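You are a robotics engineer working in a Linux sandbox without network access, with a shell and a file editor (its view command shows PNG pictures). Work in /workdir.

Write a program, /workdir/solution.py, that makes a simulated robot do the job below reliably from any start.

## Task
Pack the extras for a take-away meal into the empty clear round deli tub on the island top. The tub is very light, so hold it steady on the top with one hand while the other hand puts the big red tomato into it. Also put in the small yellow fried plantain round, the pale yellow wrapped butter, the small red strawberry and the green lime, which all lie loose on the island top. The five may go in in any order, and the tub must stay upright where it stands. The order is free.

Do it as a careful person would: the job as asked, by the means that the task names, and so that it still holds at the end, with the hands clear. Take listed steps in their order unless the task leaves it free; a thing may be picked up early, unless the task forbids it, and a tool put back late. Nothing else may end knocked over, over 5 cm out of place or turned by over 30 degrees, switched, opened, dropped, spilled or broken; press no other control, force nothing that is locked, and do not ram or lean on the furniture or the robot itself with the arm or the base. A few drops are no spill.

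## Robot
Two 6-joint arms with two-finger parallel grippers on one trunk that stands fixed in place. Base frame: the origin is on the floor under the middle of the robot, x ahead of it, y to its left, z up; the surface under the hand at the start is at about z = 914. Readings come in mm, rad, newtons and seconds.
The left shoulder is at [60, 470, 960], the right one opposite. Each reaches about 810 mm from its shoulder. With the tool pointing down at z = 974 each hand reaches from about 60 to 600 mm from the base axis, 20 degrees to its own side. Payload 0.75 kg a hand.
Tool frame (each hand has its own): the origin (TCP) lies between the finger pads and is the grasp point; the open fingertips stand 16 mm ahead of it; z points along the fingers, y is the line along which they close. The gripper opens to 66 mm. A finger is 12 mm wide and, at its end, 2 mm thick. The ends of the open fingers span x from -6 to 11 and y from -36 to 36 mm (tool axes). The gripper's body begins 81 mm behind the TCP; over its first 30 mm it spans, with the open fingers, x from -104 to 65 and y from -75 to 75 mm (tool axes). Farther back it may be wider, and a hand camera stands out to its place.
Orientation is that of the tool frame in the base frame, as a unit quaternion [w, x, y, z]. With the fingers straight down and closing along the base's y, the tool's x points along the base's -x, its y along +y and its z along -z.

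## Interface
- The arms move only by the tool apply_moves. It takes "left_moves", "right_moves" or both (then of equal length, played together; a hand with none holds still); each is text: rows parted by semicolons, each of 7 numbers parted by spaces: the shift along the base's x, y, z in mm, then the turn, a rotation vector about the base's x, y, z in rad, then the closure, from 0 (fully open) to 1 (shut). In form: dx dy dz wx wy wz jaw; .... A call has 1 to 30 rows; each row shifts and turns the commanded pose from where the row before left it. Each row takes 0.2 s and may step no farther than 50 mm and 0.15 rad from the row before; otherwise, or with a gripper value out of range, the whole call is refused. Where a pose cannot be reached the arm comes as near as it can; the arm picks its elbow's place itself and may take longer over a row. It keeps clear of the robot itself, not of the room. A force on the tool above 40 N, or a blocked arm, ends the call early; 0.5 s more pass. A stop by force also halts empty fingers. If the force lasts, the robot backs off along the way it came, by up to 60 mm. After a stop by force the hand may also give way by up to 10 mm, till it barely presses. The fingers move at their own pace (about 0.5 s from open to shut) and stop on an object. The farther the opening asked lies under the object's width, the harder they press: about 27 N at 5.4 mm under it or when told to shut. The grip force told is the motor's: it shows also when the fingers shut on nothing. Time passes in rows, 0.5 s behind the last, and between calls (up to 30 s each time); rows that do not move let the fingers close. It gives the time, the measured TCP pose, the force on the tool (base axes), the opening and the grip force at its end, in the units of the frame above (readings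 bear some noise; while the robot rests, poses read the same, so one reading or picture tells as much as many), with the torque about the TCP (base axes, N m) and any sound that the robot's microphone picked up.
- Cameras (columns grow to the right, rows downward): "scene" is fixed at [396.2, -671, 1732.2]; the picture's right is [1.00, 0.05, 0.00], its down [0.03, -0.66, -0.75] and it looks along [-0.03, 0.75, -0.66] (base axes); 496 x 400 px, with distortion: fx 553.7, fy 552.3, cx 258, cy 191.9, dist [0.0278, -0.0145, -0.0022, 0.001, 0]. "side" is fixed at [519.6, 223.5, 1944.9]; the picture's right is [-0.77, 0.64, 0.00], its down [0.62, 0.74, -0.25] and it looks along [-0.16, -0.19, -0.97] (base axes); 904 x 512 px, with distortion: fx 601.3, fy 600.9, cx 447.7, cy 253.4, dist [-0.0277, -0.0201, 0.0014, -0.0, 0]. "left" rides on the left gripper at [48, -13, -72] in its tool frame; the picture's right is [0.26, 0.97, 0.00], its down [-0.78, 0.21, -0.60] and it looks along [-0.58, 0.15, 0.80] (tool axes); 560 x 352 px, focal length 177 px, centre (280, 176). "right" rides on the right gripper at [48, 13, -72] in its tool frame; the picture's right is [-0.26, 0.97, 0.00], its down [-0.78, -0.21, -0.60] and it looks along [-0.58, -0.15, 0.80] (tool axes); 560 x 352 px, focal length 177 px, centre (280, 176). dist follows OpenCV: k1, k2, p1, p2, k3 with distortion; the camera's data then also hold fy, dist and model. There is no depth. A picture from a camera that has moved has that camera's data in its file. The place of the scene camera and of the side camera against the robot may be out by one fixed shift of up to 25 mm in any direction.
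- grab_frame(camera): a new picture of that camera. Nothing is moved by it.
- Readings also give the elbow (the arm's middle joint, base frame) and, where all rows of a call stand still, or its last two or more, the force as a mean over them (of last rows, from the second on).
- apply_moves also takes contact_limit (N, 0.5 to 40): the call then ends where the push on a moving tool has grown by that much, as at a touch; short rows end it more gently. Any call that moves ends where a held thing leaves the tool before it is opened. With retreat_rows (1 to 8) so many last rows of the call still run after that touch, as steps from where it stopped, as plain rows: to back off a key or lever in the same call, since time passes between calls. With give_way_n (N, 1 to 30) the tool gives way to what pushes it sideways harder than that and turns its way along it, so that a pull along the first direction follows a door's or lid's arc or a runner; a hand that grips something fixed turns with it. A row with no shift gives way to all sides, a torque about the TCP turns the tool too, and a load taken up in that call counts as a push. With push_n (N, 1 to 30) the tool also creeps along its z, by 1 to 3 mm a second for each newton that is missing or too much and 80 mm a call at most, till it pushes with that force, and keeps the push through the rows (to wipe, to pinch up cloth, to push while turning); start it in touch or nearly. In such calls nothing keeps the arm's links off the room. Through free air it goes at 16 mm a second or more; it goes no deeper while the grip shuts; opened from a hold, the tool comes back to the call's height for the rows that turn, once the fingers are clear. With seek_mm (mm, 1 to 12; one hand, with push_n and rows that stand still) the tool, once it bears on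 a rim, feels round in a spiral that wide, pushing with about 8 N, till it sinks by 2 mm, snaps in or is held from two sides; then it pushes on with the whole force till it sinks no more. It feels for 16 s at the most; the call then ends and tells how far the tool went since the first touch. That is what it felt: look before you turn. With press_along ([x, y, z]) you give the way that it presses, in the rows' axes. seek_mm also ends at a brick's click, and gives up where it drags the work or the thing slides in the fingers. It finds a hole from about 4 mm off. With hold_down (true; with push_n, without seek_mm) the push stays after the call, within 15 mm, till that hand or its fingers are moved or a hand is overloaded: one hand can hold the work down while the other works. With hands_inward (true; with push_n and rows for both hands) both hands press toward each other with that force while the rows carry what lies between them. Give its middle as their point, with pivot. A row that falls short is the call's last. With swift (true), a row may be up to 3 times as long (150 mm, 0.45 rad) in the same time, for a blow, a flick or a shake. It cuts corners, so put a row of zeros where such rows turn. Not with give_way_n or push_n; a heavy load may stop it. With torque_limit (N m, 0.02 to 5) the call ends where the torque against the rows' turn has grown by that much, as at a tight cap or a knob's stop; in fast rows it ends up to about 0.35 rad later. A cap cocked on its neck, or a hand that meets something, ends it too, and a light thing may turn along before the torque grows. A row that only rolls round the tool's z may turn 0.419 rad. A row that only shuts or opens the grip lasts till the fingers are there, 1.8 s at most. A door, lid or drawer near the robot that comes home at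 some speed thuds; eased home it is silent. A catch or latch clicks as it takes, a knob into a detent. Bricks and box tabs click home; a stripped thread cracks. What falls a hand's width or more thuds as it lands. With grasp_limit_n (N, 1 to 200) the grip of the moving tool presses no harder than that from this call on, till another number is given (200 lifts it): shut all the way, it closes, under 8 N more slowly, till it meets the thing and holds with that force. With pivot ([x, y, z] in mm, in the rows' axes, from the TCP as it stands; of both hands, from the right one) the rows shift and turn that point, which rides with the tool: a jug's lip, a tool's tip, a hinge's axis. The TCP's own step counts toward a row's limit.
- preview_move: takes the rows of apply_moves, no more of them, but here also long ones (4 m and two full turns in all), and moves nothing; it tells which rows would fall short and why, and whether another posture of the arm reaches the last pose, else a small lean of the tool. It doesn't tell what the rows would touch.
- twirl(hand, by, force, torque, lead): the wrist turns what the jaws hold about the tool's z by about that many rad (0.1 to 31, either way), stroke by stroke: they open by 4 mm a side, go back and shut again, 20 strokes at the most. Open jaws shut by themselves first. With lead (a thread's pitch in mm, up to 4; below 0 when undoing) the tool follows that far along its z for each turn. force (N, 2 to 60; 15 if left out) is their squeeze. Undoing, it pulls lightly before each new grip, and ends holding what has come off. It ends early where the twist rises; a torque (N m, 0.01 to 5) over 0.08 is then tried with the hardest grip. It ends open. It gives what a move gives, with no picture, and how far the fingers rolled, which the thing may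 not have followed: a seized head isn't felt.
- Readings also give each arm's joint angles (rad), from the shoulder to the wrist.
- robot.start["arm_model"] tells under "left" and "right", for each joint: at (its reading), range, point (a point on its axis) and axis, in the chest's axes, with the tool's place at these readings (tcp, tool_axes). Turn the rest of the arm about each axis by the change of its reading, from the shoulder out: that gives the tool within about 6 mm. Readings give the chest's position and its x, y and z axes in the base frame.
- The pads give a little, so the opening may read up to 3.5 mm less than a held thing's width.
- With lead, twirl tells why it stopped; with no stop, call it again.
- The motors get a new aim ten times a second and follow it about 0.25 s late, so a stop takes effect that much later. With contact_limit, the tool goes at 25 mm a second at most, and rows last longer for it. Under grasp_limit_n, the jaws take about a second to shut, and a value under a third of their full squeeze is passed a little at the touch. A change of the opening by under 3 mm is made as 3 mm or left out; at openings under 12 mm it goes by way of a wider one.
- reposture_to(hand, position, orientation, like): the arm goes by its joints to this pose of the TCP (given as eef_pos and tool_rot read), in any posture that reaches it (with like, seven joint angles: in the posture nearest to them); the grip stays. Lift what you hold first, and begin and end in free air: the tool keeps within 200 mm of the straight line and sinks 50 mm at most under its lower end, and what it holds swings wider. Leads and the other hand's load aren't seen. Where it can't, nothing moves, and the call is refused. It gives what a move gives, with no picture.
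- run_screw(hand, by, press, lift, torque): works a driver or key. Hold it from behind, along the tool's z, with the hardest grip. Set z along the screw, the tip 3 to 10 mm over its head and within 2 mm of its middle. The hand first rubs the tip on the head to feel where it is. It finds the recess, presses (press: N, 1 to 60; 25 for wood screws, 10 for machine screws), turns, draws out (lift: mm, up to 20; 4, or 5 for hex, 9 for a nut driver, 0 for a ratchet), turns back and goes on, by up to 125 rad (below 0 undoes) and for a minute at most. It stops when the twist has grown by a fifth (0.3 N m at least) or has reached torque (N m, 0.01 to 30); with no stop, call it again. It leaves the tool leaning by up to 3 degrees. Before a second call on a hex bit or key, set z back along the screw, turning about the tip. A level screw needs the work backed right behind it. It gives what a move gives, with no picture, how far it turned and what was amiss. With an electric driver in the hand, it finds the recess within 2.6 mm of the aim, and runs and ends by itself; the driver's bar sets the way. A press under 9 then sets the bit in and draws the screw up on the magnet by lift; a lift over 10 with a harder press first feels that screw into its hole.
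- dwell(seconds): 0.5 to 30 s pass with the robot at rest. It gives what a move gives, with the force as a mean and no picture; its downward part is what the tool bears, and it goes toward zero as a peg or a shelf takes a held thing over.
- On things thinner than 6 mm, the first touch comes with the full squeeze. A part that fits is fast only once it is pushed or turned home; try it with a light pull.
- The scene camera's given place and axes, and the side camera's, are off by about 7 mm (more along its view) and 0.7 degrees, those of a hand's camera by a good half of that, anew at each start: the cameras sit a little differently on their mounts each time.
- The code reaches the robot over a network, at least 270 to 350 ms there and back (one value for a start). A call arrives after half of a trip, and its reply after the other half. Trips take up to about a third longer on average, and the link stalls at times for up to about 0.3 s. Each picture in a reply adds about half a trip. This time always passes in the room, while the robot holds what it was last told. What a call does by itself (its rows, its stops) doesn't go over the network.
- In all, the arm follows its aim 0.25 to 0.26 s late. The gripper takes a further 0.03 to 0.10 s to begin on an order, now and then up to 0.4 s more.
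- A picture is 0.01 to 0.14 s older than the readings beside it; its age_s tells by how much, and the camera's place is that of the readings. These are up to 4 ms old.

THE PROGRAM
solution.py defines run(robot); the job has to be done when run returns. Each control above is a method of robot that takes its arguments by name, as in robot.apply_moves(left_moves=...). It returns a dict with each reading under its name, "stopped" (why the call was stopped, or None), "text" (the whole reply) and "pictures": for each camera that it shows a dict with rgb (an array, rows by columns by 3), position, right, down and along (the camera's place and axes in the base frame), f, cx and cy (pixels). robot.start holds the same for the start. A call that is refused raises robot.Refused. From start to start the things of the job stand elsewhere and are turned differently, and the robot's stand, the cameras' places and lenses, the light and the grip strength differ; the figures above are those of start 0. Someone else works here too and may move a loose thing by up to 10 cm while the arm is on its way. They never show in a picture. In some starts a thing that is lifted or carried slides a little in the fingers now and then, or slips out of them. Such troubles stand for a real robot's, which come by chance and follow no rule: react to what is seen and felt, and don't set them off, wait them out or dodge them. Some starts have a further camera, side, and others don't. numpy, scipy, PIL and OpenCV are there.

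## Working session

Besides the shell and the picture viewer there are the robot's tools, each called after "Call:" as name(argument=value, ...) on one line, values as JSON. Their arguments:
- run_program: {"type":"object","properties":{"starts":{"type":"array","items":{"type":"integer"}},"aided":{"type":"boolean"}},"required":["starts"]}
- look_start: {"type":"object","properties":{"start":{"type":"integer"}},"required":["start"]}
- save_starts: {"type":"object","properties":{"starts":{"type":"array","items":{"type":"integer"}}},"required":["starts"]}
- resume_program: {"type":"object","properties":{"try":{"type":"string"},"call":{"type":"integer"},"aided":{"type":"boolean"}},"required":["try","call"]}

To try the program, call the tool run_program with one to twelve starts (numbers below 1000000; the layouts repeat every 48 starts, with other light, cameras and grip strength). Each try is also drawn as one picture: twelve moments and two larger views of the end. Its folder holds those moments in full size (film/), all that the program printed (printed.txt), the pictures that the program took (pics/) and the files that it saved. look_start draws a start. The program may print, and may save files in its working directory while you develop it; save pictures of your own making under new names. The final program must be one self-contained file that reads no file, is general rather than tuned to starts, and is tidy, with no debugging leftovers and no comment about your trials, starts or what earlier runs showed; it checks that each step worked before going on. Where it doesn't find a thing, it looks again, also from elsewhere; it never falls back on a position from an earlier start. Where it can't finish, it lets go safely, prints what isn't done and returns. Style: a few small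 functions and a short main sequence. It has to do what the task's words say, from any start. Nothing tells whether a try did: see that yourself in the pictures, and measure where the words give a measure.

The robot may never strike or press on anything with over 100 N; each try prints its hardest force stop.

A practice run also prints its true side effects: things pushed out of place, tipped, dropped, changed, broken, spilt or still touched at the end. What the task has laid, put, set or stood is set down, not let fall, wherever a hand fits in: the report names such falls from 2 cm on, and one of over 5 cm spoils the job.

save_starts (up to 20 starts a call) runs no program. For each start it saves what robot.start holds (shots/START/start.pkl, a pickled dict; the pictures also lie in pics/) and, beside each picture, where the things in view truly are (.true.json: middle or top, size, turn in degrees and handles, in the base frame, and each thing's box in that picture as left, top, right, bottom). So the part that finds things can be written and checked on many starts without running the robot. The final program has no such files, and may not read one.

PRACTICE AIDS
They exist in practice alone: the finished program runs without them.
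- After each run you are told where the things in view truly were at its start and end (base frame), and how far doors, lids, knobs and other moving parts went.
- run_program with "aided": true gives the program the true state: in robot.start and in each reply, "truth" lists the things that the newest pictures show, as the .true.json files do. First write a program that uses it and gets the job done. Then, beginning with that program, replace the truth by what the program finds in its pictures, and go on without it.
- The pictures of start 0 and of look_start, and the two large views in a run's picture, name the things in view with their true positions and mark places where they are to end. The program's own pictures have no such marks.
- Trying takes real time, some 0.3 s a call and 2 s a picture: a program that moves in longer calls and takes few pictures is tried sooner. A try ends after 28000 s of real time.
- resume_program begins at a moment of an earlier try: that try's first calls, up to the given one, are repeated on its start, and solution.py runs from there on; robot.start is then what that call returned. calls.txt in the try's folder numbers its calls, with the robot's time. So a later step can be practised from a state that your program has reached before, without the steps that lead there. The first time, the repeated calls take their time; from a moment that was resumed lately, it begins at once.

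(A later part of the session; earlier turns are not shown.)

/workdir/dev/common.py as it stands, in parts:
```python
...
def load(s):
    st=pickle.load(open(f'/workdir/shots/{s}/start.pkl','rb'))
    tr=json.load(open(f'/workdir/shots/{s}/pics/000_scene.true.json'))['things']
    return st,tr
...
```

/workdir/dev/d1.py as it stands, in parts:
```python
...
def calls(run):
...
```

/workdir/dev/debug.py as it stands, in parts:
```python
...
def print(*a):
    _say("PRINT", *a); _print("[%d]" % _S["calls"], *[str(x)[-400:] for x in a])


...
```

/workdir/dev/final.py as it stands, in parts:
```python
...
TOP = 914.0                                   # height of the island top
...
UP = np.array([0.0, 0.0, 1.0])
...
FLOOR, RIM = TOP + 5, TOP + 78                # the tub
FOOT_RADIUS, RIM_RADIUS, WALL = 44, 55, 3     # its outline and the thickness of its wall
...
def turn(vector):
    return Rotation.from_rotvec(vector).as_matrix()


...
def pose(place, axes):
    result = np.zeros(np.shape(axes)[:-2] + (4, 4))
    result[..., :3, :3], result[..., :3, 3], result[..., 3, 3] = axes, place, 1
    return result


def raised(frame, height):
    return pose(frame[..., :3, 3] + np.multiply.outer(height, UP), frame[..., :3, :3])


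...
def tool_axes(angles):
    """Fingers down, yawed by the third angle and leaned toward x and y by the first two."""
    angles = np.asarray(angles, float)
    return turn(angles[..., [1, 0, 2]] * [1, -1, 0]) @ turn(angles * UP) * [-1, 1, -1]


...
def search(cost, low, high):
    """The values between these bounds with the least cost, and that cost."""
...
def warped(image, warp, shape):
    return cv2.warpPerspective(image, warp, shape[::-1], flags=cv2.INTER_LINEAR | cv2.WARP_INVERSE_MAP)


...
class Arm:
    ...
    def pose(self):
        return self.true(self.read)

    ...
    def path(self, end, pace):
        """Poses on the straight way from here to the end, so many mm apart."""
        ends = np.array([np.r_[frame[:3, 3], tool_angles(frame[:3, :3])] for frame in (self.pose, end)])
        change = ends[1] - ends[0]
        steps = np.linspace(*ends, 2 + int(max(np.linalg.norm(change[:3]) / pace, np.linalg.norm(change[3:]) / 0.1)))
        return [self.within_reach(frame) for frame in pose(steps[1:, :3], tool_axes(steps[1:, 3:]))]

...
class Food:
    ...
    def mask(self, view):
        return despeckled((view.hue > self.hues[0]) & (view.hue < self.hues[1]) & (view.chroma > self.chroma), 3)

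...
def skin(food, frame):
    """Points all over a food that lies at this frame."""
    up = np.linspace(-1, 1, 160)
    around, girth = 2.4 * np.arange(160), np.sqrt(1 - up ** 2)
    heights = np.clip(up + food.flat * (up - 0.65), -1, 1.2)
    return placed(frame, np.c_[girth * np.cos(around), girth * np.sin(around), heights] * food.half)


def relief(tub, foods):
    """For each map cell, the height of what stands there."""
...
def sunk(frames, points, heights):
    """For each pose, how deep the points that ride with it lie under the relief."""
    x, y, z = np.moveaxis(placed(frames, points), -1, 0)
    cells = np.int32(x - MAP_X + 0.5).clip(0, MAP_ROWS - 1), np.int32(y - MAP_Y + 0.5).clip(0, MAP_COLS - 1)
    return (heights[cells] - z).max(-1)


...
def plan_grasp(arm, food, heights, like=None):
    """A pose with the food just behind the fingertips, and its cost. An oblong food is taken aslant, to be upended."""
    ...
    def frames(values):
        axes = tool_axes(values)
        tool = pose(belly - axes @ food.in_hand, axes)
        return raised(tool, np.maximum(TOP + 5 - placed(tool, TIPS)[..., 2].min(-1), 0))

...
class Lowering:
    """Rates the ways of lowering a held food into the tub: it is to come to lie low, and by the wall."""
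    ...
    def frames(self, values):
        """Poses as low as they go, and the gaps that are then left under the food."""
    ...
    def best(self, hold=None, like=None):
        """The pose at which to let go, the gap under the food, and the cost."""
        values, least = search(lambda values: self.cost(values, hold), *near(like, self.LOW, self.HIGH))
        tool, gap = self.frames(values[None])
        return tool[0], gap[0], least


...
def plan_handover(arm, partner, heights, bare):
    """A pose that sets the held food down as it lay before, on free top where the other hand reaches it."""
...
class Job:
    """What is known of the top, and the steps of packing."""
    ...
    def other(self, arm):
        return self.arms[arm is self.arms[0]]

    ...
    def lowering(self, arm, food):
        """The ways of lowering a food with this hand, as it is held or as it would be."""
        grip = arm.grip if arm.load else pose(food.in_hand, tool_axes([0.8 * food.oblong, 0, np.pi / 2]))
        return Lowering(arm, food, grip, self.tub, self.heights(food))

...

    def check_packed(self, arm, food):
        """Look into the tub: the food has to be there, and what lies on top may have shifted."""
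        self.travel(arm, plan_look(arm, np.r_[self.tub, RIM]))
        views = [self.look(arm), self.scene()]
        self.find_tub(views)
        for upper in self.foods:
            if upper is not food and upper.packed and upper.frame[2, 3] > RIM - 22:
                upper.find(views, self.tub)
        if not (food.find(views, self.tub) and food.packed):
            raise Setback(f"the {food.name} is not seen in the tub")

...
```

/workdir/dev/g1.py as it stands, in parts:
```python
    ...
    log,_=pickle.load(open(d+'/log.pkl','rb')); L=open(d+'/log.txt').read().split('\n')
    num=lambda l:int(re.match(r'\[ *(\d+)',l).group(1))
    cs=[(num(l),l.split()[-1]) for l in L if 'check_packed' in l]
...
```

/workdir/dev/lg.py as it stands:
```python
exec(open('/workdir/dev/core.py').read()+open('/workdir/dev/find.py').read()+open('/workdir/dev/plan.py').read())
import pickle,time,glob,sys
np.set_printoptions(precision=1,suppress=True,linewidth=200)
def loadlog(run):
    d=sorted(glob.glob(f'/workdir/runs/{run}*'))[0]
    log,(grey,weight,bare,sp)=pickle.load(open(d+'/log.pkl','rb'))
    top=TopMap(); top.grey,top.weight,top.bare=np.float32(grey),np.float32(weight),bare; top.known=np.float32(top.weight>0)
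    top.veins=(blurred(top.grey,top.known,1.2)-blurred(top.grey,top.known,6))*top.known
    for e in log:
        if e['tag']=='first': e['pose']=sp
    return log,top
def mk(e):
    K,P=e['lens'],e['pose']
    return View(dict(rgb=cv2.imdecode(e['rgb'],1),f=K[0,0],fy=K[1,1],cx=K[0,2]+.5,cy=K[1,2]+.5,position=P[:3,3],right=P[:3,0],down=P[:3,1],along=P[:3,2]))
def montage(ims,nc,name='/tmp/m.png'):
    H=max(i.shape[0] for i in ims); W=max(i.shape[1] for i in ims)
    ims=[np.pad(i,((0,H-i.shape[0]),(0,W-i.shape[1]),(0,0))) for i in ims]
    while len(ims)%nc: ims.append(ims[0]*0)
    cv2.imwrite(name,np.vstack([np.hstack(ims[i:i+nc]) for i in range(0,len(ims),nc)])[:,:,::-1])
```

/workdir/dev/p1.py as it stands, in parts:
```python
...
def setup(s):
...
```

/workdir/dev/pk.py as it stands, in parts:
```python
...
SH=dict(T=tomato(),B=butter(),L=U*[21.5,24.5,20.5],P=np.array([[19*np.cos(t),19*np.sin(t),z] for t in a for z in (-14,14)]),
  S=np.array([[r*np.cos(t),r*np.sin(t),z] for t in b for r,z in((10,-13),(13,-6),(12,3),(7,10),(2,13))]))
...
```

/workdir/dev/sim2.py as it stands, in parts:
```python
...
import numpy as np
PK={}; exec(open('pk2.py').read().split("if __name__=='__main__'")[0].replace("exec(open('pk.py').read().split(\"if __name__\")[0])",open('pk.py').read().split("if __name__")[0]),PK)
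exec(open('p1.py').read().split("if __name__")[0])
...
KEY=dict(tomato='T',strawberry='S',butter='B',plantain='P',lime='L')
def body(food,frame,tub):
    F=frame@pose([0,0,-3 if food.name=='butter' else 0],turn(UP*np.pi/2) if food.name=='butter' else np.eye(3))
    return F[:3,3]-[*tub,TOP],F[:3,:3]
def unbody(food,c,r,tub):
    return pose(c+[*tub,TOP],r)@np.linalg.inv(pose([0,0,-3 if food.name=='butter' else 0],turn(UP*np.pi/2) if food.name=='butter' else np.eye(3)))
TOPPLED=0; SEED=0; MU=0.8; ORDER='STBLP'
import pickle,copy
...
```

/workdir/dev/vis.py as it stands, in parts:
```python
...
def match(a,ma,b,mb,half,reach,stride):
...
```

```bash
cd /workdir/dev; cat > g2.py <<'E'
import sys,glob,re
food=sys.argv[1]
for run in sorted(sum([glob.glob('/workdir/runs/'+a+'*') for a in sys.argv[2:]],[])):
    L=open(run+'/log.txt').read().split('\n'); cur=None; last=None
    for k,l in enumerate(L):
        if '== pack' in l: cur=l.split()[-1]
        if '-- put_in' in l and cur==food: last=k
    low=[l for l in L[last:] if 'lowered' in l][0]
    tub=[l for l in L[last:] if 'tub moved' in l][0]
    print(run[-12:].replace('start',''),re.sub(' +',' ',low[low.index('ang'):]),'tuberr',re.sub(' +',' ',re.findall(r'\[[^\]]*\]',tub)[1]))
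E
python3 g2.py plantain 034 028
```

```text
028_140 ang [ 6. -24. -82.] err [-0.2 -1.2 -0. ] [-0.1 -0. 0.3] F 14 load [ 3.5 31.6 90.3] true [ 0. 31. 89.] tuberr [-6. 0.]
028_141 ang [ -1. -33. 72.] err [0.4 0.3 0.5] [0.1 0.2 0. ] F 22 load [ -8.5 -31.5 90. ] true [-13. -33. 88.] tuberr [-5. 3.]
028_142 ang [ 17. 40. -92.] err [-1.2 0.5 -0.2] [-0.1 -0. 0.2] F 17 load [-33.7 0.3 90.5] true [-33. 1. 90.] tuberr [1. 2.]
028_143 ang [ 4. 52. -106.] err [-0.6 0.9 0.2] [-0.2 0.4 -0.1] F 14 load [ 25. -20.4 101.2] true [ 22. -18. 101.] tuberr [-3. 7.]
028_144 ang [28. 28. 57.] err [-1.3 -1.9 -0.1] [ 0.5 -0.3 -0.5] F 29 load [12.3 27.2 95.6] true [18. 29. 85.] tuberr [-4. 1.]
028_146 ang [-13. -26. 49.] err [0.4 0. 1.6] [-0. 0.2 0.1] F 23 load [-26.9 -16.4 89.6] true [-28. -15. 89.] tuberr [ 0. -1.]
028_147 ang [ 4. -25. -65.] err [0.4 0.3 1.4] [-0.3 -0.1 -0.1] F 15 load [-19.6 25. 78.2] true [-19. 23. 75.] tuberr [ 0. -1.]
028_148 ang [ 4. -35. -118.] err [0.4 0.1 0.7] [ 0.1 0.4 -0. ] F 15 load [ 5.8 31.8 93.5] true [ 3. 33. 91.] tuberr [6. 1.]
028_152 ang [ 19. -40. 117.] err [-1. -0.2 -0. ] [ 0.4 0.2 -0.3] F 16 load [ 3.7 32.9 96.8] true [ 5. 28. 93.] tuberr [ 0. -3.]
028_159 ang [19. -9. 85.] err [0.2 0.2 0.1] [-0.3 0.2 0. ] F 13 load [-4.4 32.6 88.5] true [-4. 33. 87.] tuberr [-2. -5.]
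028_161 ang [ 8. 36. -87.] err [-0.5 0.4 -1.4] [ 0.4 0.2 -0.1] F 27 load [-8.1 31.4 89. ] true [-11. 35. 90.] tuberr [ 0. -1.]
028_164 ang [ 47. -27. -24.] err [1. 1.1 1.5] [-0. 0.1 0.4] F 16 load [-29.8 3. 86.6] true [-30. 6. 86.] tuberr [2. 3.]
034_170 ang [ 59. 9. -12.] err [-0. -0.1 2.2] [0.2 0.2 0.4] F 12 load [-23.6 -23.5 95.9] true [-20. -24. 94.] tuberr [-6. 1.]
034_180 ang [36. -4. 42.] err [-0.2 -0.8 2.2] [ 0. -0.2 -0.2] F 16 load [-12.6 30.3 100.9] true [-13. 31. 100.] tuberr [ 3. -4.]
034_189 ang [ 31. 3. -150.] err [-0.7 -1.6 1.2] [-0.3 -0.3 -0.3] F 25 load [28.5 14.9 93.4] true [34. 20. 91.] tuberr [-3. 1.]
034_192 ang [ 46. 35. -51.] err [-0.3 -0.8 -0. ] [-0.1 0. 0.2] F 16 load [-10.9 -31.2 101. ] true [ -9. -29. 102.] tuberr [-1. 2.]
034_196 ang [54. 29. 3.] err [-0.9 -0.1 -1.9] [-0.1 0.4 0.4] F 11 load [-31.8 12.8 95.3] true [-34. 13. 92.] tuberr [ 5. -1.]
034_200 ang [ 15. -47. 127.] err [-0.5 -0.3 -1.5] [-0.1 0. 0.2] F 15 load [ 7.4 31.1 91.2] true [ 7. 28. 88.] tuberr [-1. -3.]
034_212 ang [ 29. -44. 13.] err [-0.9 0.1 -2.3] [-0.2 0. 0.5] F 17 load [27.9 17.3 96.5] true [29. 19. 95.] tuberr [0. 1.]
034_214 ang [ 41. -20. -31.] err [-0. -0.4 0.4] [-0.2 -0.2 -0.3] F 9 load [-24.6 22.3 84. ] true [-23. 22. 84.] tuberr [-2. -2.]
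034_219 ang [ 32. 17. -139.] err [ 1. 0.5 -1.4] [ 0.1 -0. 0.3] F 19 load [ 22.6 26.1 100.3] true [25. 28. 98.] tuberr [-2. 0.]
034_260 ang [ 38. -42. 74.] err [ 1. -0.2 1.8] [-0.6 -0.4 0.5] F 5 load [ 31.7 -8. 113.5] true [ 31. -10. 115.] tuberr [ 2. -4.]
```

```bash
cd /workdir/dev; cat > sim3.py <<'E'
# last two foods only, from cached S,T,B states, with perception noise and pressing
src=open('sim2.py').read().split("TOPPLED=0")[0]
exec(src.replace("open('pk2.py').read().split(\"if __name__=='__main__'\")[0]","open('pk2.py').read().split(\"if __name__=='__main__'\")[0].replace('F[:,2]=-g*m;','F[:,2]=-g*m; F[:,2]-=np.array([PRESS.get(k,0) for k in names])*g*min(it/60,1);')"))
PK['PRESS']={}
import pickle
MU=0.8; ORDER='LP'; TUCK=1; VERB=1
def one(k,byk,arms,foods,tub,names,C,R_,mem,rng):
    f=byk[k]
    H=relief(tub,[g for g in foods if g is not f])
    job=Job.__new__(Job); job.arms,job.foods,job.tub=arms,foods,tub
    plans={a:plan_grasp(a,f,H) for a in arms}; costs={a:plans[a][1] for a in arms}
    reaches={a:costs[a]<min(costs.values())+8 for a in arms}
    arm=min(arms,key=lambda a:job.lowering(a,f).best()[2]+8*(not reaches[a])); other=arms[arm is arms[0]]
    grasp,cost=plans[arm]
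    if not reaches[arm]:
        g2=plans[other][0]; other.load=f; other.grip=np.linalg.inv(g2)@f.frame; other.read=g2
        ho=plan_handover(other,arm,H,np.pad(np.ones((450,700),np.uint8),((100,150),(300,300))))
        f.frame=ho@other.grip; other.load=None
        grasp,cost=plan_grasp(arm,f,H)
    grip=np.linalg.inv(grasp)@f.frame; arm.load,arm.grip=f,grip; low=job.lowering(arm,f); arm.load=None
    tool,gap,c=low.best(None)
    c0,r0=body(f,tool@grip,tub); c0=c0+np.r_[rng.normal(size=2)*2.7,0]
    r0=turn(rng.normal(size=3)*0.12)@r0
    if k=='B' and rng.integers(2): r0=r0@turn(UP*np.pi)
    for _ in range(30):
        W=PK['SH'][k]@r0.T+c0; rr=np.hypot(*W.T[:2]); d=np.where(W[:,2]<74,rr-PK['rad'](W[:,2]),-9); j=d.argmax()
        if d[j]<0.2: break
        c0[:2]-=W[j,:2]/rr[j]*0.5
    PK['HI']={kk:(PK['SH'][kk]@q.T@PK['D'].T).max(0)+PK['D']@c for kk,c,q in zip(names,C,R_)}
    c0[2]=max(c0[2],min(PK['rest'](k,r0,c0[:2],names,C,R_),c0[2]+25))
    names.append(k); C.append(c0.copy()); R_.append(r0); mem=PK['dem'](names,C,R_,MU,mem=mem)
    z1=C[-1][2]
    if TUCK and k in 'LP' and 76<z1 and np.hypot(*C[-1][:2])<47:
        PK['PRESS']={k:10}; mem=PK['dem'](names,C,R_,MU,250,mem=mem); PK['PRESS']={}; mem=PK['dem'](names,C,R_,MU,200,mem=mem)
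    return mem,'%s lean%3.0f rel%3.0f gap%3.0f r%2.0f>%2.0f z%3.0f>%3.0f'%(k,np.degrees(np.arccos(-tool[2,2])),c0[2],gap,np.hypot(*c0[:2]),np.hypot(*C[-1][:2]),z1,C[-1][2]),c0[2]
def perceive(byk,tub,names,C,R_,rng):
    for kk,cc,rr in zip(names,C,R_):
        s=dict(B=3.5,T=3.5,S=4).get(kk,2); byk[kk].packed=True
        byk[kk].frame=unbody(byk[kk],cc+rng.normal(size=3)*s,turn(rng.normal(size=3)*0.25)@rr,tub)
def simulate(n):
    s=n%48; arms,foods,tub=setup(s); rng=np.random.default_rng(n); byk={KEY[f.name]:f for f in foods}
    cache='/tmp/sb_%d.pkl'%n
    if not os.path.exists(cache):
        names,C,R_,mem=pickle.load(open('/tmp/st_%d_0.pkl'%s,'rb')); perceive(byk,tub,names,C,R_,rng)
        mem,_,_=one('B',byk,arms,foods,tub,names,C,R_,mem,rng); pickle.dump((names,C,R_,mem),open(cache,'wb'))
    names,C,R_,mem=pickle.load(open(cache,'rb')); rng=np.random.default_rng(n+1000); info=[]; rel={}
    for k in ORDER:
        perceive(byk,tub,names,C,R_,rng); mem,i,rel[k]=one(k,byk,arms,foods,tub,names,C,R_,mem,rng); info.append(i)
    z={k:(c+r@[0,0,6*(k=='B')])[2] for k,c,r in zip(names,C,R_)}; r={k:np.hypot(*c[:2]) for k,c in zip(names,C)}
    b={k:np.degrees(np.arctan2(c[1],c[0])) for k,c in zip(names,C)}
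    if VERB: print('%2d'%n,' | '.join(info),'||',np.array([z[k] for k in 'BLP']),'rB%2.0f'%r['B'],np.array([(b[k]-b['B'])%360 for k in 'TLP']),flush=True)
    return [z[k] for k in 'BLP']+[r['L'],r['P'],rel['L'],rel['P']]
for x in sys.argv[3:]: exec(open(x).read() if x.endswith('.py') else x)
out=np.array([simulate(s) for s in eval(sys.argv[2])]); m=out[:,1:3].max(1)
print(sys.argv[3:],'MEAN B,L,P,rL,rP,relL,relP',out.mean(0),'max(L,P) %.1f'%m.mean(),'pct',np.percentile(m,[25,50,75,90,100]),'>78: %d >84: %d'%((m>78).sum(),(m>84).sum()),'r>35: %d out: %d'%((out[:,3:5].max(1)>35).sum(),(out[:,3:5].max(1)>47).sum()))
E
time (python3 sim3.py final.py "range(0,48)" > /tmp/b0.txt & python3 sim3.py final.py "range(48,96)" > /tmp/b1.txt; wait); head -20 /tmp/b0.txt; tail -qn1 /tmp/b0.txt /tmp/b1.txt
```

```text
 0 L lean 24 rel 96 gap  7 r28>28 z 68> 68 | P lean 17 rel 88 gap  2 r32>34 z 72> 72 || [74. 68. 72.] rB27 [231. 140. 234.]
 1 L lean 28 rel 71 gap  3 r28>28 z 68> 68 | P lean 25 rel103 gap 17 r30>31 z 67> 67 || [75. 68. 67.] rB24 [121. 216. 121.]
 2 L lean 38 rel 83 gap 10 r29>29 z 70> 70 | P lean 34 rel 96 gap 35 r31>28 z 63> 63 || [70. 70. 63.] rB25 [169. 115. 227.]
 3 L lean 59 rel 97 gap 24 r32>28 z 68> 68 | P lean 18 rel 82 gap 14 r34>31 z 66> 66 || [79. 68. 66.] rB26 [135. 227. 117.]
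 4 L lean 32 rel 81 gap 10 r29>28 z 70> 70 | P lean 18 rel 84 gap 15 r32>30 z 65> 65 || [81. 69. 65.] rB30 [187. 252. 123.]
 5 L lean 59 rel114 gap 30 r24>33 z 91> 91 | P lean 47 rel 98 gap 12 r28>32 z 66> 66 || [68. 91. 66.] rB22 [220. 134. 221.]
 6 L lean 45 rel 89 gap 32 r25>28 z 62> 62 | P lean 44 rel 81 gap 13 r32>33 z 70> 70 || [83. 61. 70.] rB32 [252. 121. 217.]
 7 L lean 44 rel 84 gap 23 r31>28 z 66> 66 | P lean 29 rel 81 gap  3 r32>32 z 73> 73 || [77. 64. 73.] rB24 [107. 222. 134.]
 8 L lean 40 rel 99 gap 30 r30>28 z 67> 67 | P lean 26 rel 94 gap 25 r29>30 z 73> 73 || [69. 67. 73.] rB24 [156. 244. 129.]
 9 L lean 54 rel100 gap 35 r27>29 z 69> 69 | P lean 36 rel 96 gap 18 r31>33 z 79> 71 || [78. 65. 71.] rB25 [121. 237. 153.]
10 L lean 48 rel109 gap  6 r27>30 z 81> 80 | P lean 61 rel104 gap 33 r29>34 z 89> 88 || [67. 80. 88.] rB20 [201. 178. 268.]
11 L lean 31 rel 90 gap  2 r34>31 z 78> 79 | P lean 28 rel 92 gap 31 r30>29 z 70> 70 || [72. 78. 70.] rB25 [159. 143. 256.]
12 L lean 50 rel 86 gap  6 r32>30 z 73> 73 | P lean  9 rel 90 gap 27 r36>31 z 65> 65 || [72. 73. 65.] rB25 [177. 220. 137.]
13 L lean 33 rel 73 gap  3 r28>29 z 67> 67 | P lean 27 rel 94 gap 28 r33>30 z 65> 65 || [83. 66. 65.] rB28 [ 48. 214. 101.]
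14 L lean 47 rel101 gap 17 r33>30 z 83> 84 | P lean 23 rel 88 gap  2 r36>36 z 79> 78 || [77. 84. 78.] rB27 [199. 111. 250.]
15 L lean 57 rel 85 gap 17 r27>30 z 73> 73 | P lean  7 rel 92 gap 19 r31>29 z 64> 64 || [71. 73. 64.] rB25 [174. 221. 119.]
16 L lean 46 rel104 gap 25 r24>29 z 68> 68 | P lean 21 rel 97 gap  7 r27>31 z 78> 75 || [68. 67. 75.] rB24 [135. 223. 120.]
17 L lean 12 rel109 gap  8 r33>28 z 89> 73 | P lean 11 rel 86 gap  2 r30>30 z 82> 68 || [73. 75. 68.] rB24 [160. 220. 106.]
18 L lean  9 rel 97 gap 13 r31>27 z 67> 67 | P lean 22 rel 90 gap  9 r31>27 z 70> 70 || [73. 67. 70.] rB25 [228. 143. 259.]
19 L lean  7 rel 76 gap  6 r29>28 z 70> 70 | P lean 49 rel107 gap 35 r24>31 z 81> 64 || [74. 69. 64.] rB25 [189. 111. 234.]
[] MEAN B,L,P,rL,rP,relL,relP [74. 71. 72. 29. 32. 92. 93.] max(L,P) 74.9 pct [69. 73. 78. 87. 98.] >78: 13 >84: 6 r>35: 6 out: 0
[] MEAN B,L,P,rL,rP,relL,relP [73. 72. 69. 29. 31. 95. 90.] max(L,P) 74.2 pct [70. 73. 77. 83. 88.] >78: 10 >84: 4 r>35: 4 out: 0
real	3m27.480s
user	6m30.194s
sys	0m15.174s
```

```bash
cd /workdir/dev; cat > va.py <<'E'
SNUG=0; MARG=dict(plantain=2,lime=2); GAPW=2; GAP0=35
_init=Lowering.__init__
def _frames(self, values):
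    axes = tool_axes(values[:, :3])
    place = values[:, 3:5] / np.maximum(np.hypot(*values.T[3:5]), 1)[:, None] * (RIM_RADIUS - MARG.get(self.food.name,2) - self.food.half[0])
    tool = pose(np.c_[self.tub + place, np.zeros(len(values))] - axes @ self.grip[:3, 3], axes)
    resting = sunk(tool, self.load, self.heights)
    height = np.maximum(resting + 2, sunk(tool, self.hand, self.wide) + 1)
    return raised(tool, height), height - resting
Lowering.frames=_frames
_cost=Lowering.cost
def cost(self,values,hold=None):
    c=_cost(self,values,hold)
    if SNUG and self.food.name==dict(L='lime',P='plantain')[ORDER[0]]:
        tool,gap=self.frames(values); c=c+SNUG*np.linalg.norm((tool@self.grip)[:,:2,3]-self.butter,axis=1)
    return c
Lowering.cost=cost
_low=Job.lowering
def lowering(self,arm,food):
    l=_low(self,arm,food); l.butter=[f for f in self.foods if f.name=='butter'][0].frame[:2,3]; return l
Job.lowering=lowering
_menu=menu; FS={}
def menu():
    m=_menu()
    for f in m:
        if f.name in FS: f.snug=FS[f.name]
    return m
E
cat > r3.sh <<'E'
#!/bin/sh
# two variants at a time
run(){ python3 sim3.py ${SRC:-final.py} "range(96)" ${VA:-va.py} "$1" > "/tmp/v_$(echo $1|tr -dc 'A-Za-z0-9=.').txt" 2>&1; tail -n1 "/tmp/v_$(echo $1|tr -dc 'A-Za-z0-9=.').txt"; }
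while [ $# -gt 0 ]; do run "$1" & if [ $# -gt 1 ]; then run "$2"; shift; fi; wait; shift; done
E
chmod +x r3.sh; time ./r3.sh "ORDER='PL'" "ORDER='PL';SNUG=1"
```

```text
['va.py', "ORDER='PL'"] MEAN B,L,P,rL,rP,relL,relP [73. 77. 66. 30. 30. 94. 90.] max(L,P) 77.1 pct [72. 75. 81. 87. 96.] >78: 35 >84: 16 r>35: 11 out: 0
['va.py', "ORDER='PL';SNUG=1"] MEAN B,L,P,rL,rP,relL,relP [73. 76. 67. 30. 31. 95. 95.] max(L,P) 77.8 pct [ 73.  76.  80.  89. 107.] >78: 34 >84: 18 r>35: 12 out: 2
real	5m38.517s
user	9m56.716s
sys	0m20.040s
```

```bash
cd /workdir/dev; time ./r3.sh "MARG['plantain']=6" "SNUG=0.5"
```

```text
['va.py', "MARG['plantain']=6"] MEAN B,L,P,rL,rP,relL,relP [73. 71. 71. 29. 31. 94. 93.] max(L,P) 74.7 pct [70. 73. 77. 85. 91.] >78: 19 >84: 11 r>35: 10 out: 0
['va.py', 'SNUG=0.5'] MEAN B,L,P,rL,rP,relL,relP [73. 72. 72. 29. 32. 95. 93.] max(L,P) 75.6 pct [70. 73. 79. 88. 98.] >78: 28 >84: 14 r>35: 12 out: 1
real	5m44.652s
user	10m14.064s
sys	0m20.047s
```

```bash
cd /workdir/dev; time ./r3.sh "FS=dict(plantain=0.4,lime=0.4)" "MARG=dict(plantain=5,lime=5)"
```

```text
['va.py', 'MARG=dict(plantain=5,lime=5)'] MEAN B,L,P,rL,rP,relL,relP [73. 71. 72. 29. 32. 92. 92.] max(L,P) 75.2 pct [70. 73. 77. 86. 99.] >78: 19 >84: 13 r>35: 11 out: 0
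['va.py', 'FS=dict(plantain=0.4,lime=0.4)'] MEAN B,L,P,rL,rP,relL,relP [73. 72. 72. 29. 32. 90. 89.] max(L,P) 75.5 pct [70. 74. 78. 87. 94.] >78: 25 >84: 17 r>35: 12 out: 0
real	5m16.818s
user	9m57.562s
sys	0m20.500s
```

```bash
cd /workdir/dev; cat > g3.py <<'E'
exec(open('pk2.py').read().split("if __name__=='__main__'")[0])
import matplotlib; matplotlib.use('Agg'); import matplotlib.pyplot as plt
from scipy.spatial import ConvexHull
B=SH['B']; print(B.shape,B.min(0),B.max(0))
fig,ax=plt.subplots(1,3,figsize=(12,4))
for a,(i,j) in zip(ax,((0,1),(0,2),(1,2))):
    P=B[:,[i,j]]; h=ConvexHull(P).vertices; a.plot(*P[np.r_[h,h[0]]].T); a.plot(*P.T,'.',ms=2); a.set_aspect('equal'); a.grid(); a.set_title('xyz'[i]+'xyz'[j])
plt.savefig('/tmp/b.png',dpi=70)
E
python3 g3.py 2>&1 | tail -3; cat pk4.py | head -50
```

```text
    import matplotlib; matplotlib.use('Agg'); import matplotlib.pyplot as plt
    ^^^^^^^^^^^^^^^^^
ModuleNotFoundError: No module named 'matplotlib'
import os,pickle
os.environ['OMP_NUM_THREADS']=os.environ['OPENBLAS_NUM_THREADS']='1'
src=open('pk3.py').read().split("def trial(order,rots")[0]
src2=open('pk2.py').read().split("def trial")[0]
src2=src2.replace("def dem(names,C,R,mu,steps=450,mem=None):","def dem(names,C,R,mu,steps=450,mem=None,push=None):")
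src2=src2.replace("        mem=new\n","        mem=new\n        if push: push(it,C,R,V,F,m)\n").replace("if it>80 and","if not push and it>80 and")
exec(src2); exec(src.split("\n",3)[3])
def place(k,names,C,R,mem,rng,mu,rot,look=None,noise=2.0,rnoise=.12,fall=3):
    opts=options(k,rot,names,C,R,rng)
    if look:
        opts=[(max(o[0]+.5*np.hypot(*o[1]),min(p[3] for p in options(look,np.eye(3),names+[k],C+[np.r_[o[1],o[3]]],R+[o[2]],rng)))+.1*o[0],*o[1:]) for o in sorted(opts,key=lambda o:o[0])[:12]]
    best=min(opts,key=lambda o:o[0])
    xy=best[1]+rng.normal(size=2)*noise; r=Rt.from_rotvec(rng.normal(size=3)*rnoise).as_matrix()@best[2]
    options(k,rot,names,C,R,rng,1)
    xy=xy*min(1,(np.hypot(*best[1])+1)/np.hypot(*xy))
    z=max(rest(k,r,xy,names,C,R)+fall,LOW[k])
    names.append(k); C.append(np.r_[xy,z]); R.append(r); return dem(names,C,R,mu,mem=mem)
def heights(names,C,R):
    z={k:(c+r@[0,0,6*(k=='B')])[2] for k,c,r in zip(names,C,R)}; return np.array([z[k] for k in 'BLP'])
def tuck(i,names,C,R,mem,mu,force=8,depth=70,inward=0.3,steps=500,maxtravel=25,lock=True):
    c0=C[i].copy()
    if c0[2]<depth+3: return mem
    d=np.r_[-c0[:2]/np.hypot(*c0[:2])*inward,-1]; L=min(c0[2]-depth,maxtravel)
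    def push(it,C,R,V,F,m):
        aim=c0+d*L*min(it/(steps*.7),1); f=(aim-C[i])*0.012*1.0
        n=np.linalg.norm(f); f*=min(1,force*0.012/(n+1e-9)); F[i,:3]+=f-0.1*m[i]*V[i,:3]
        if lock: V[i,3:]*=0.5
    mem=dem(names,C,R,mu,steps,mem,push); return dem(names,C,R,mu,mem=mem)
def base(seed,mu,toppled):
    rng=np.random.default_rng(seed); names,C,R,mem=[],[],[],{}
    for k in 'ST': mem=place(k,names,C,R,mem,rng,mu,np.eye(3))
    flip=Rt.from_rotvec([0,0,np.pi*rng.integers(2)]).as_matrix()
    rot=Rt.from_rotvec([0,rng.uniform(-.7,.7),0]).as_matrix()@Rt.from_rotvec([np.pi/2*toppled*rng.choice([-1,1]),0,0]).as_matrix()@flip
    mem=place('B',names,C,R,mem,rng,mu,rot,noise=3,rnoise=.2)
    return names,C,R,mem
import copy
def variant(state,seed,mu,order='LP',look=False,tucks='',**k):
    names,C,R,mem=copy.deepcopy(state); rng=np.random.default_rng(seed+1000)
    if 'B' in tucks: mem=tuck(2,names,C,R,mem,mu,**{**k,'inward':-0.6,'depth':C[2][2]-12})
    for n,f in enumerate(order):
        rot=Rt.from_rotvec([0,rng.uniform(-.6,.6),0]).as_matrix()
        mem=place(f,names,C,R,mem,rng,mu,rot,look=order[1] if look and n==0 else None,noise=2.5)
        if f in tucks: mem=tuck(len(names)-1,names,C,R,mem,mu,**k)
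    return heights(names,C,R)
if __name__=='__main__':
    toppled=int(sys.argv[1]); mu=float(sys.argv[2]); N=int(sys.argv[3]); fn=f'base_{toppled}_{mu}_{N}.pkl'
    S=pickle.load(open(fn,'rb')) if os.path.exists(fn) else [base(s,mu,toppled) for s in range(N)]; pickle.dump(S,open(fn,'wb'))
    for spec in sys.argv[4:]:
        t0=time.time(); out=np.array([variant(st,s,mu,**eval('dict(%s)'%spec)) for s,st in enumerate(S)])
        print('top',toppled,'mu',mu,'%-40s'%spec,'mean BLP',out.mean(0),'max pct 10/50/75/90/100',np.percentile(out.max(1),[10,50,75,90,100]),'%.0fs'%(time.time()-t0),flush=True)
```

```bash
cd /workdir/dev; ls -t | head -20; grep -ln "resume\|/workdir/runs" *.py | head -30; head -c 1500 x1.py; head -30 ../runs/033_start189/log.txt | cut -c1-200; ls ../runs/033_start189
```

```text
g3.py
r3.sh
va.py
sim3.py
g2.py
final.py
g1.py
t13m.py
core.py
job.py
t14.py
find.py
plan.py
e11.py
sq.py
m3.py
e10.py
e9.py
m2.py
m1.py
d1.py
d3.py
d5.py
d8.py
d9.py
e.py
e10.py
e11.py
e2.py
e3.py
e4.py
e5.py
e6.py
e7.py
e8.py
e9.py
endview.py
g1.py
g2.py
lg.py
q6.py
q8.py
q9.py
t1.py
t10.py
t2.py
t3.py
t7.py
t8.py
v.py


def _plain_run(robot):
    global GRIP_FORCE
    job = Job(robot); job.survey()
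    x, y = _T["deli tub"]["centre"][:2]
    GRIP_FORCE = FORCES[min(FORCES, key=lambda k: np.hypot(k[0] - x, k[1] - y))]
    print("force", GRIP_FORCE)
    food = job.foods[2]
    arm = min(job.arms, key=lambda arm: plan_grasp(arm, food, job.heights(food))[1])
    def trial(food, arm):
        job.pick(arm, food); start = arm.pose
        def tell(): 
            t = _T[food.name]; return " | w %.1f f %.1f dz %.0f tilt %d" % (arm.width, _CALLS[-1][2][arm.side + "_grasp_force"], t["centre"][2] - arm.pose[2, 3], t["tilt"])
        out = tell()
        arm.move(pose(start[:3, 3] + [-20, 0, 15], start[:3, :3]), 30); out += tell()
        arm.move(start, 30); out += tell()
        arm.lower(raised(arm.pose, TOP + food.half[2] + 1 - (arm.pose @ arm.grip)[2, 3])); job.let_go(arm)
        print(food.name, "depth", food.in_hand[2], out, "after", _T[food.name]["tilt"])
    for depth in (-5, 1, -5, 1, 8):
        food.in_hand[2] = depth
        if not attempt(trial, food, arm): attempt(job.free_hands)
    for food in job.foods:
        if food.name != "butter":
            arm = min(job.arms, key=lambda arm: plan_grasp(arm, food, job.heights(food))[1])
            if not attempt(trial, food, arm): attempt(job.free_hands)
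    job.free_hands()
FORCES = {(444,72):5,(518,38):9,(465,122):14,(510,131):27}
[  0   0s] == survey
[  3   2s]    look left jump [11.7 15.  -0.4] [-0.5  0.5 -2.3]
[  5   5s]    look left jump [ 2.  -0.5  0.6] [ 0.4  0.3 -0.1]
[  7   9s]    look left jump [-1.7  2.8  1.6] [ 0.1  0.4 -0.2]
[ 10  13s]    look right jump [14.7  1.3 -0.2] [ 2.2  0.9 -0.3]
[ 12  16s]    look right jump [-1.1  0.7 -0.9] [-0.6  0.8 -0. ]
[ 14  20s]    look right jump [-4.7  0.2 -0.4] [-0.6  0.6  0.3]
[ 15  22s]    tub moved 0.0 [-4.  2.] tilt (0, 140.0, [509.0, 108.0, 953.0]) ['8.6/8.6', '6.0/6.7', '5.0/5.0', '-0.0/4.6', '-0.3/4.6', '8.8/8.8', '0.0/4.5']
[ 15  22s] tub [505. 110.] err [-4.  2.] tilt 0 | stra e[-4.  2. -2.] | toma e[-0.  3.  1.] | butt e[-6.  3. -6.] | lime e[-7.  3.  1.] | plan e[-4.  1.  0.]
[ 17  33s]    look right jump [-0.9 -4.1 -0.3] [ 1.1 -0.9 -0.2]
[ 18  33s]    follow strawberry moved 0.6 agree 0.89 [-4.7  2.2 -1.4]
[ 19  36s]      moved err [ 0.9  0.1 -0.8] slack [-0.5  1.   1.   1.  -1.  -1. ]
[ 20  37s]      moved err [ 0.4 -0.4 -0.9] slack [-0.3  0.   1.   1.  -1.  -0.8]
[ 21  38s]      moved err [ 0.1 -0.7  0.1] slack [ 0.3  0.   1.   0.4 -1.  -0.2]
[ 22  40s]      moved err [-0.2  0.5  0.1] slack [ 0.9  0.   1.  -0.2 -1.   0.5]
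[ 23  41s]      moved err [ 0.3  0.3 -1. ] slack [ 0.4  0.   1.   0.1 -1.  -0. ]
[ 23  41s]    lowered right [ -81.2 -218.8   21. ] ang [ 0.  0. -0.] err [ 0.3  0.3 -1. ] [-0.6  0.2 -0.1] F 15
[ 24  44s]    jaw right 0.0 -> 22.4 13.6
[ 25  45s] PRINT strawberry 16 22.4 13.8
[ 26  47s]    jaw right 28.4 -> 28.5 0.1
[ 27  48s]      moved err [0.5 0.6 4.3] slack [ 0.4  0.  -1.   0.1  1.   0.3]
[ 33  58s]    look left jump [-1.   4.6 -2. ] [-0.2 -0.5 -0.1]
[ 34  58s]    follow tomato moved 0.2 agree 0.91 [-0.4  3.3  0.9]
[ 35  61s]      moved err [-0.1 -0.4 -0.5] slack [-1.  1. -1.  1.  1. -1.]
[ 36  62s]      moved err [-0.1 -0.4 -2.5] slack [-1.   0.   1.   0.9 -1.   0.5]
[ 37  63s]      moved err [0.9 1.1 0.7] slack [-0.8  0.   1.  -0.3 -1.   1. ]
[ 38  65s]      moved err [ 0.9 -0.2  0.5] slack [-0.3  0.   1.   1.  -1.  -1. ]
[ 39  66s]      moved err [-0.   0.2  1.3] slack [ 0.2  0.   1.   0.6 -1.   0. ]
[ 39  66s]    lowered left [-142.9  139.3   35.9] ang [-0. -0.  0.] err [-0.   0.2  1.3] [ 0.3  0.7 -0.1] F 8
[ 40  67s]    jaw left 0.0 -> 53.1 14.2
calls.pkl
calls.txt
film
film.png
log.pkl
log.txt
pics
printed.txt
solution.py
```

```bash
cd /workdir/dev; cat > g4.py <<'E'
# butter masks and fits in the check after the butter
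exec(open('lg.py').read())
import re
for x in [a for a in sys.argv[1:] if '=' in a]: exec(x)
ims=[]
for run in [a for a in sys.argv[1:] if '=' not in a]:
    d=sorted(glob.glob(f'/workdir/runs/{run}*'))[0]; B=menu()[2]
    log,_=pickle.load(open(d+'/log.pkl','rb')); L=open(d+'/log.txt').read().split('\n')
    num=lambda l:int(re.match(r'\[ *(\d+)',l).group(1))
    n=[num(l) for l in L if 'check_packed' in l and 'butter' in l][-1]
    k=[i for i,e in enumerate(log) if e['call']>n and e['tag']!='scene'][0]
    nxt=log[k+2]; tub=nxt['tub']; views=[mk(log[k]),mk(log[k+1])]
    for v in views:
        eye=v.pose[:3,3]; z=np.r_[tub,RIM]-eye; dist=np.linalg.norm(z); z/=dist
        x=np.cross(z,[1,0,0]) if v is views[0] else np.cross(z,UP); x/=np.linalg.norm(x); y=np.cross(z,x); S=240; F=dist*S/150
        K=np.array([[F,0,S/2],[0,F,S/2],[0,0,1]]); R=np.c_[x,y,z]; W=v.lens@v.pose[:3,:3].T@R@np.linalg.inv(K)
        im=warped(v.rgb,W,(S,S)).copy(); m=warped(B.mask(v)*255,W,(S,S))>127
        cv2.drawContours(im,cv2.findContours(np.uint8(m),cv2.RETR_LIST,cv2.CHAIN_APPROX_NONE)[0],-1,(0,160,0),1)
        def px(p): q=(p-eye)@R@K.T; return np.int32(q[:,:2]/q[:,2:])
        B.flat=0
        cv2.polylines(im,[cv2.convexHull(px(skin(B,log[k]['foods']['butter'][0])))],True,(0,0,255),1)
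        cv2.polylines(im,[cv2.convexHull(px(skin(B,nxt['foods']['butter'][0])))],True,(255,0,255),1)
        cv2.putText(im,run[-3:],(3,14),0,0.5,(0,0,255),1); ims.append(im)
montage(ims,6)
E
python3 g4.py 034_start189 034_start219 034_start212 028_start146 028_start141 028_start148 028_start152 034_start214 034_start260
```

```text
(no output)
```

View /tmp/m.png

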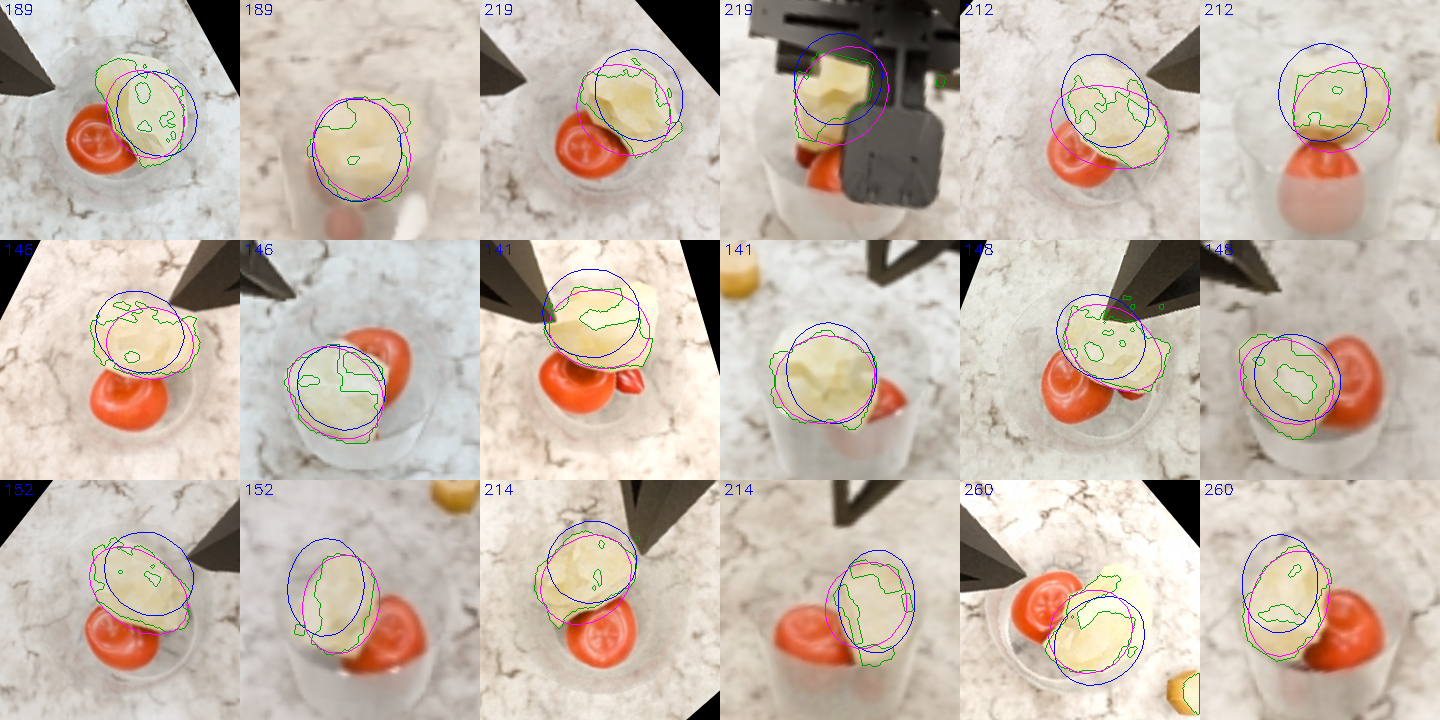

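```bash
cd /workdir/dev; python3 g1.py 034_start260 034_start180 028_start143 >/dev/null; cat > g5.py <<'E'
# the best release for each bearing, from the logged state
exec(open('lg.py').read()); exec(open('job.py').read())
import re
class R: pass
for run in sys.argv[2:]:
    d=sorted(glob.glob(f'/workdir/runs/{run}*'))[0]; name=sys.argv[1]
    log,_=pickle.load(open(d+'/log.pkl','rb')); L=open(d+'/log.txt').read().split('\n'); start,C=pickle.load(open(d+'/calls.pkl','rb'))
    e=[e for e in log if e['hands'] and any(h[2]==name for h in e['hands'])][-1]
    r=R(); r.start=start; job=Job(r); job.tub=e['tub']
    for f in job.foods: f.frame,f.packed=e['foods'][f.name]
    food=[f for f in job.foods if f.name==name][0]
    print(run,'tub',job.tub,{f.name[:3]:(int(np.hypot(*(f.frame[:2,3]-job.tub))),int(np.degrees(np.arctan2(*(f.frame[:2,3]-job.tub)[::-1]))),int(f.frame[2,3]-TOP)) for f in job.foods if f.packed})
    print('  true',{k[:3]:(int(np.degrees(np.arctan2(*(np.array(t['centre'][:2])-e['truth']['deli tub']['centre'][:2])[::-1]))),t['centre'][2]-914) for k,t in e['truth'].items() if k in('butter','lime','tomato')})
    for arm,h in zip(job.arms,e['hands']):
        if h[2]: arm.load,arm.grip=food,h[3]
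        low=job.lowering(arm,food); out=''
        for b in range(-180,180,30):
            u=np.array([np.cos(np.radians(b)),np.sin(np.radians(b))])*.95
            v,c=search(lambda v:low.cost(np.c_[v,np.tile(u,(len(v),1))]),low.LOW[:3],low.HIGH[:3]); t,g=low.frames(np.r_[v,u][None])
            z=(t[0]@low.grip)[2,3]-TOP; out+=' %d:%.0f/%.0f/%.0f'%(b,z-g[0],z,c)
        print('  ',arm.side,h[2],int(np.linalg.norm(job.tub-arm.shoulder[:2])),out)
E
python3 g5.py plantain 034_start260 034_start180 028_start143 034_start189 034_start219
```

```text
034_start260 tub [578.  25.] {'str': (29, 85, 14), 'tom': (10, 58, 37), 'but': (15, -143, 66), 'lim': (29, 67, 71)}
  true {'tom': (53, 28.0), 'but': (-150, 72.0), 'lim': (68, 67.0)}
   left plantain 682  -180:104/106/105 -150:103/105/103 -120:102/104/102 -90:102/104/103 -60:97/99/99 -30:89/97/92 0:92/95/95 30:104/106/104 60:106/108/106 90:107/109/107 120:104/106/103 150:107/109/107
   right None 716  -180:111/113/111 -150:107/109/107 -120:107/109/106 -90:106/108/108 -60:96/98/98 -30:86/96/90 0:93/95/96 30:108/110/112 60:112/114/118 90:112/114/115 120:105/107/107 150:110/112/113
034_start180 tub [545.  87.] {'str': (27, -31, 13), 'tom': (10, 99, 36), 'but': (23, -145, 71), 'lim': (25, 11, 75)}
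  true {'tom': (86, 31.0), 'but': (-153, 72.0), 'lim': (4, 75.0)}
   left plantain 617  -180:114/116/111 -150:120/122/117 -120:121/123/118 -90:111/113/112 -60:101/103/101 -30:109/111/111 0:118/120/116 30:113/115/111 60:103/105/100 90:87/92/90 120:86/92/89 150:106/108/104
   right None 738  -180:120/122/123 -150:123/125/124 -120:121/123/122 -90:112/114/114 -60:100/102/102 -30:114/116/118 0:115/117/179 30:114/122/247 60:108/123/247 90:97/102/154 120:90/99/96 150:109/111/112
028_start143 tub [445.  44.] {'str': (26, -87, 14), 'tom': (7, 85, 31), 'but': (22, -143, 76), 'lim': (23, 64, 70)}
  true {'tom': (26, 28.0), 'but': (-150, 58.0), 'lim': (63, 67.0)}
   left None 574  -180:121/123/117 -150:125/127/122 -120:127/129/124 -90:114/116/114 -60:97/99/95 -30:83/86/81 0:94/96/93 30:105/107/106 60:107/109/104 90:103/105/99 120:105/107/105 150:116/118/113
   right plantain 642  -180:125/127/123 -150:122/124/119 -120:119/121/116 -90:114/116/113 -60:97/99/97 -30:71/101/79 0:96/99/97 30:106/108/108 60:114/116/113 90:111/113/110 120:109/111/108 150:120/122/121
034_start189 tub [507. 107.] {'str': (18, -21, 14), 'tom': (11, 108, 28), 'but': (16, -80, 71), 'lim': (23, 106, 72)}
  true {'tom': (135, 28.0), 'but': (-78, 72.0), 'lim': (98, 71.0)}
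   left plantain 575  -180:104/106/104 -150:112/114/110 -120:115/117/112 -90:117/119/117 -60:115/117/114 -30:110/112/109 0:102/104/102 30:91/94/90 60:104/106/101 90:107/109/102 120:107/109/104 150:102/104/99
   right None 729  -180:111/113/113 -150:120/122/120 -120:120/122/121 -90:122/124/123 -60:116/118/119 -30:109/111/112 0:102/104/106 30:94/122/152 60:104/124/169 90:110/112/127 120:114/116/118 150:109/111/111
034_start219 tub [584. 265.] {'str': (28, -24, 12), 'tom': (8, 152, 43), 'but': (13, -66, 83), 'lim': (25, 111, 75)}
  true {'tom': (155, 29.0), 'but': (-65, 73.0), 'lim': (111, 71.0)}
   left plantain 562  -180:104/106/105 -150:116/118/115 -120:126/128/124 -90:131/133/128 -60:135/137/132 -30:128/130/128 0:120/122/120 30:109/111/108 60:105/107/105 90:110/112/106 120:111/113/107 150:107/109/105
   right None 902  -180:113/115/1261 -150:128/130/1190 -120:136/138/1177 -90:138/140/1234 -60:133/135/1349 -30:127/129/1491 0:120/128/1639 30:112/131/1744 60:105/133/1768 90:113/130/1720 120:115/117/1593 150:116/118/1427
```

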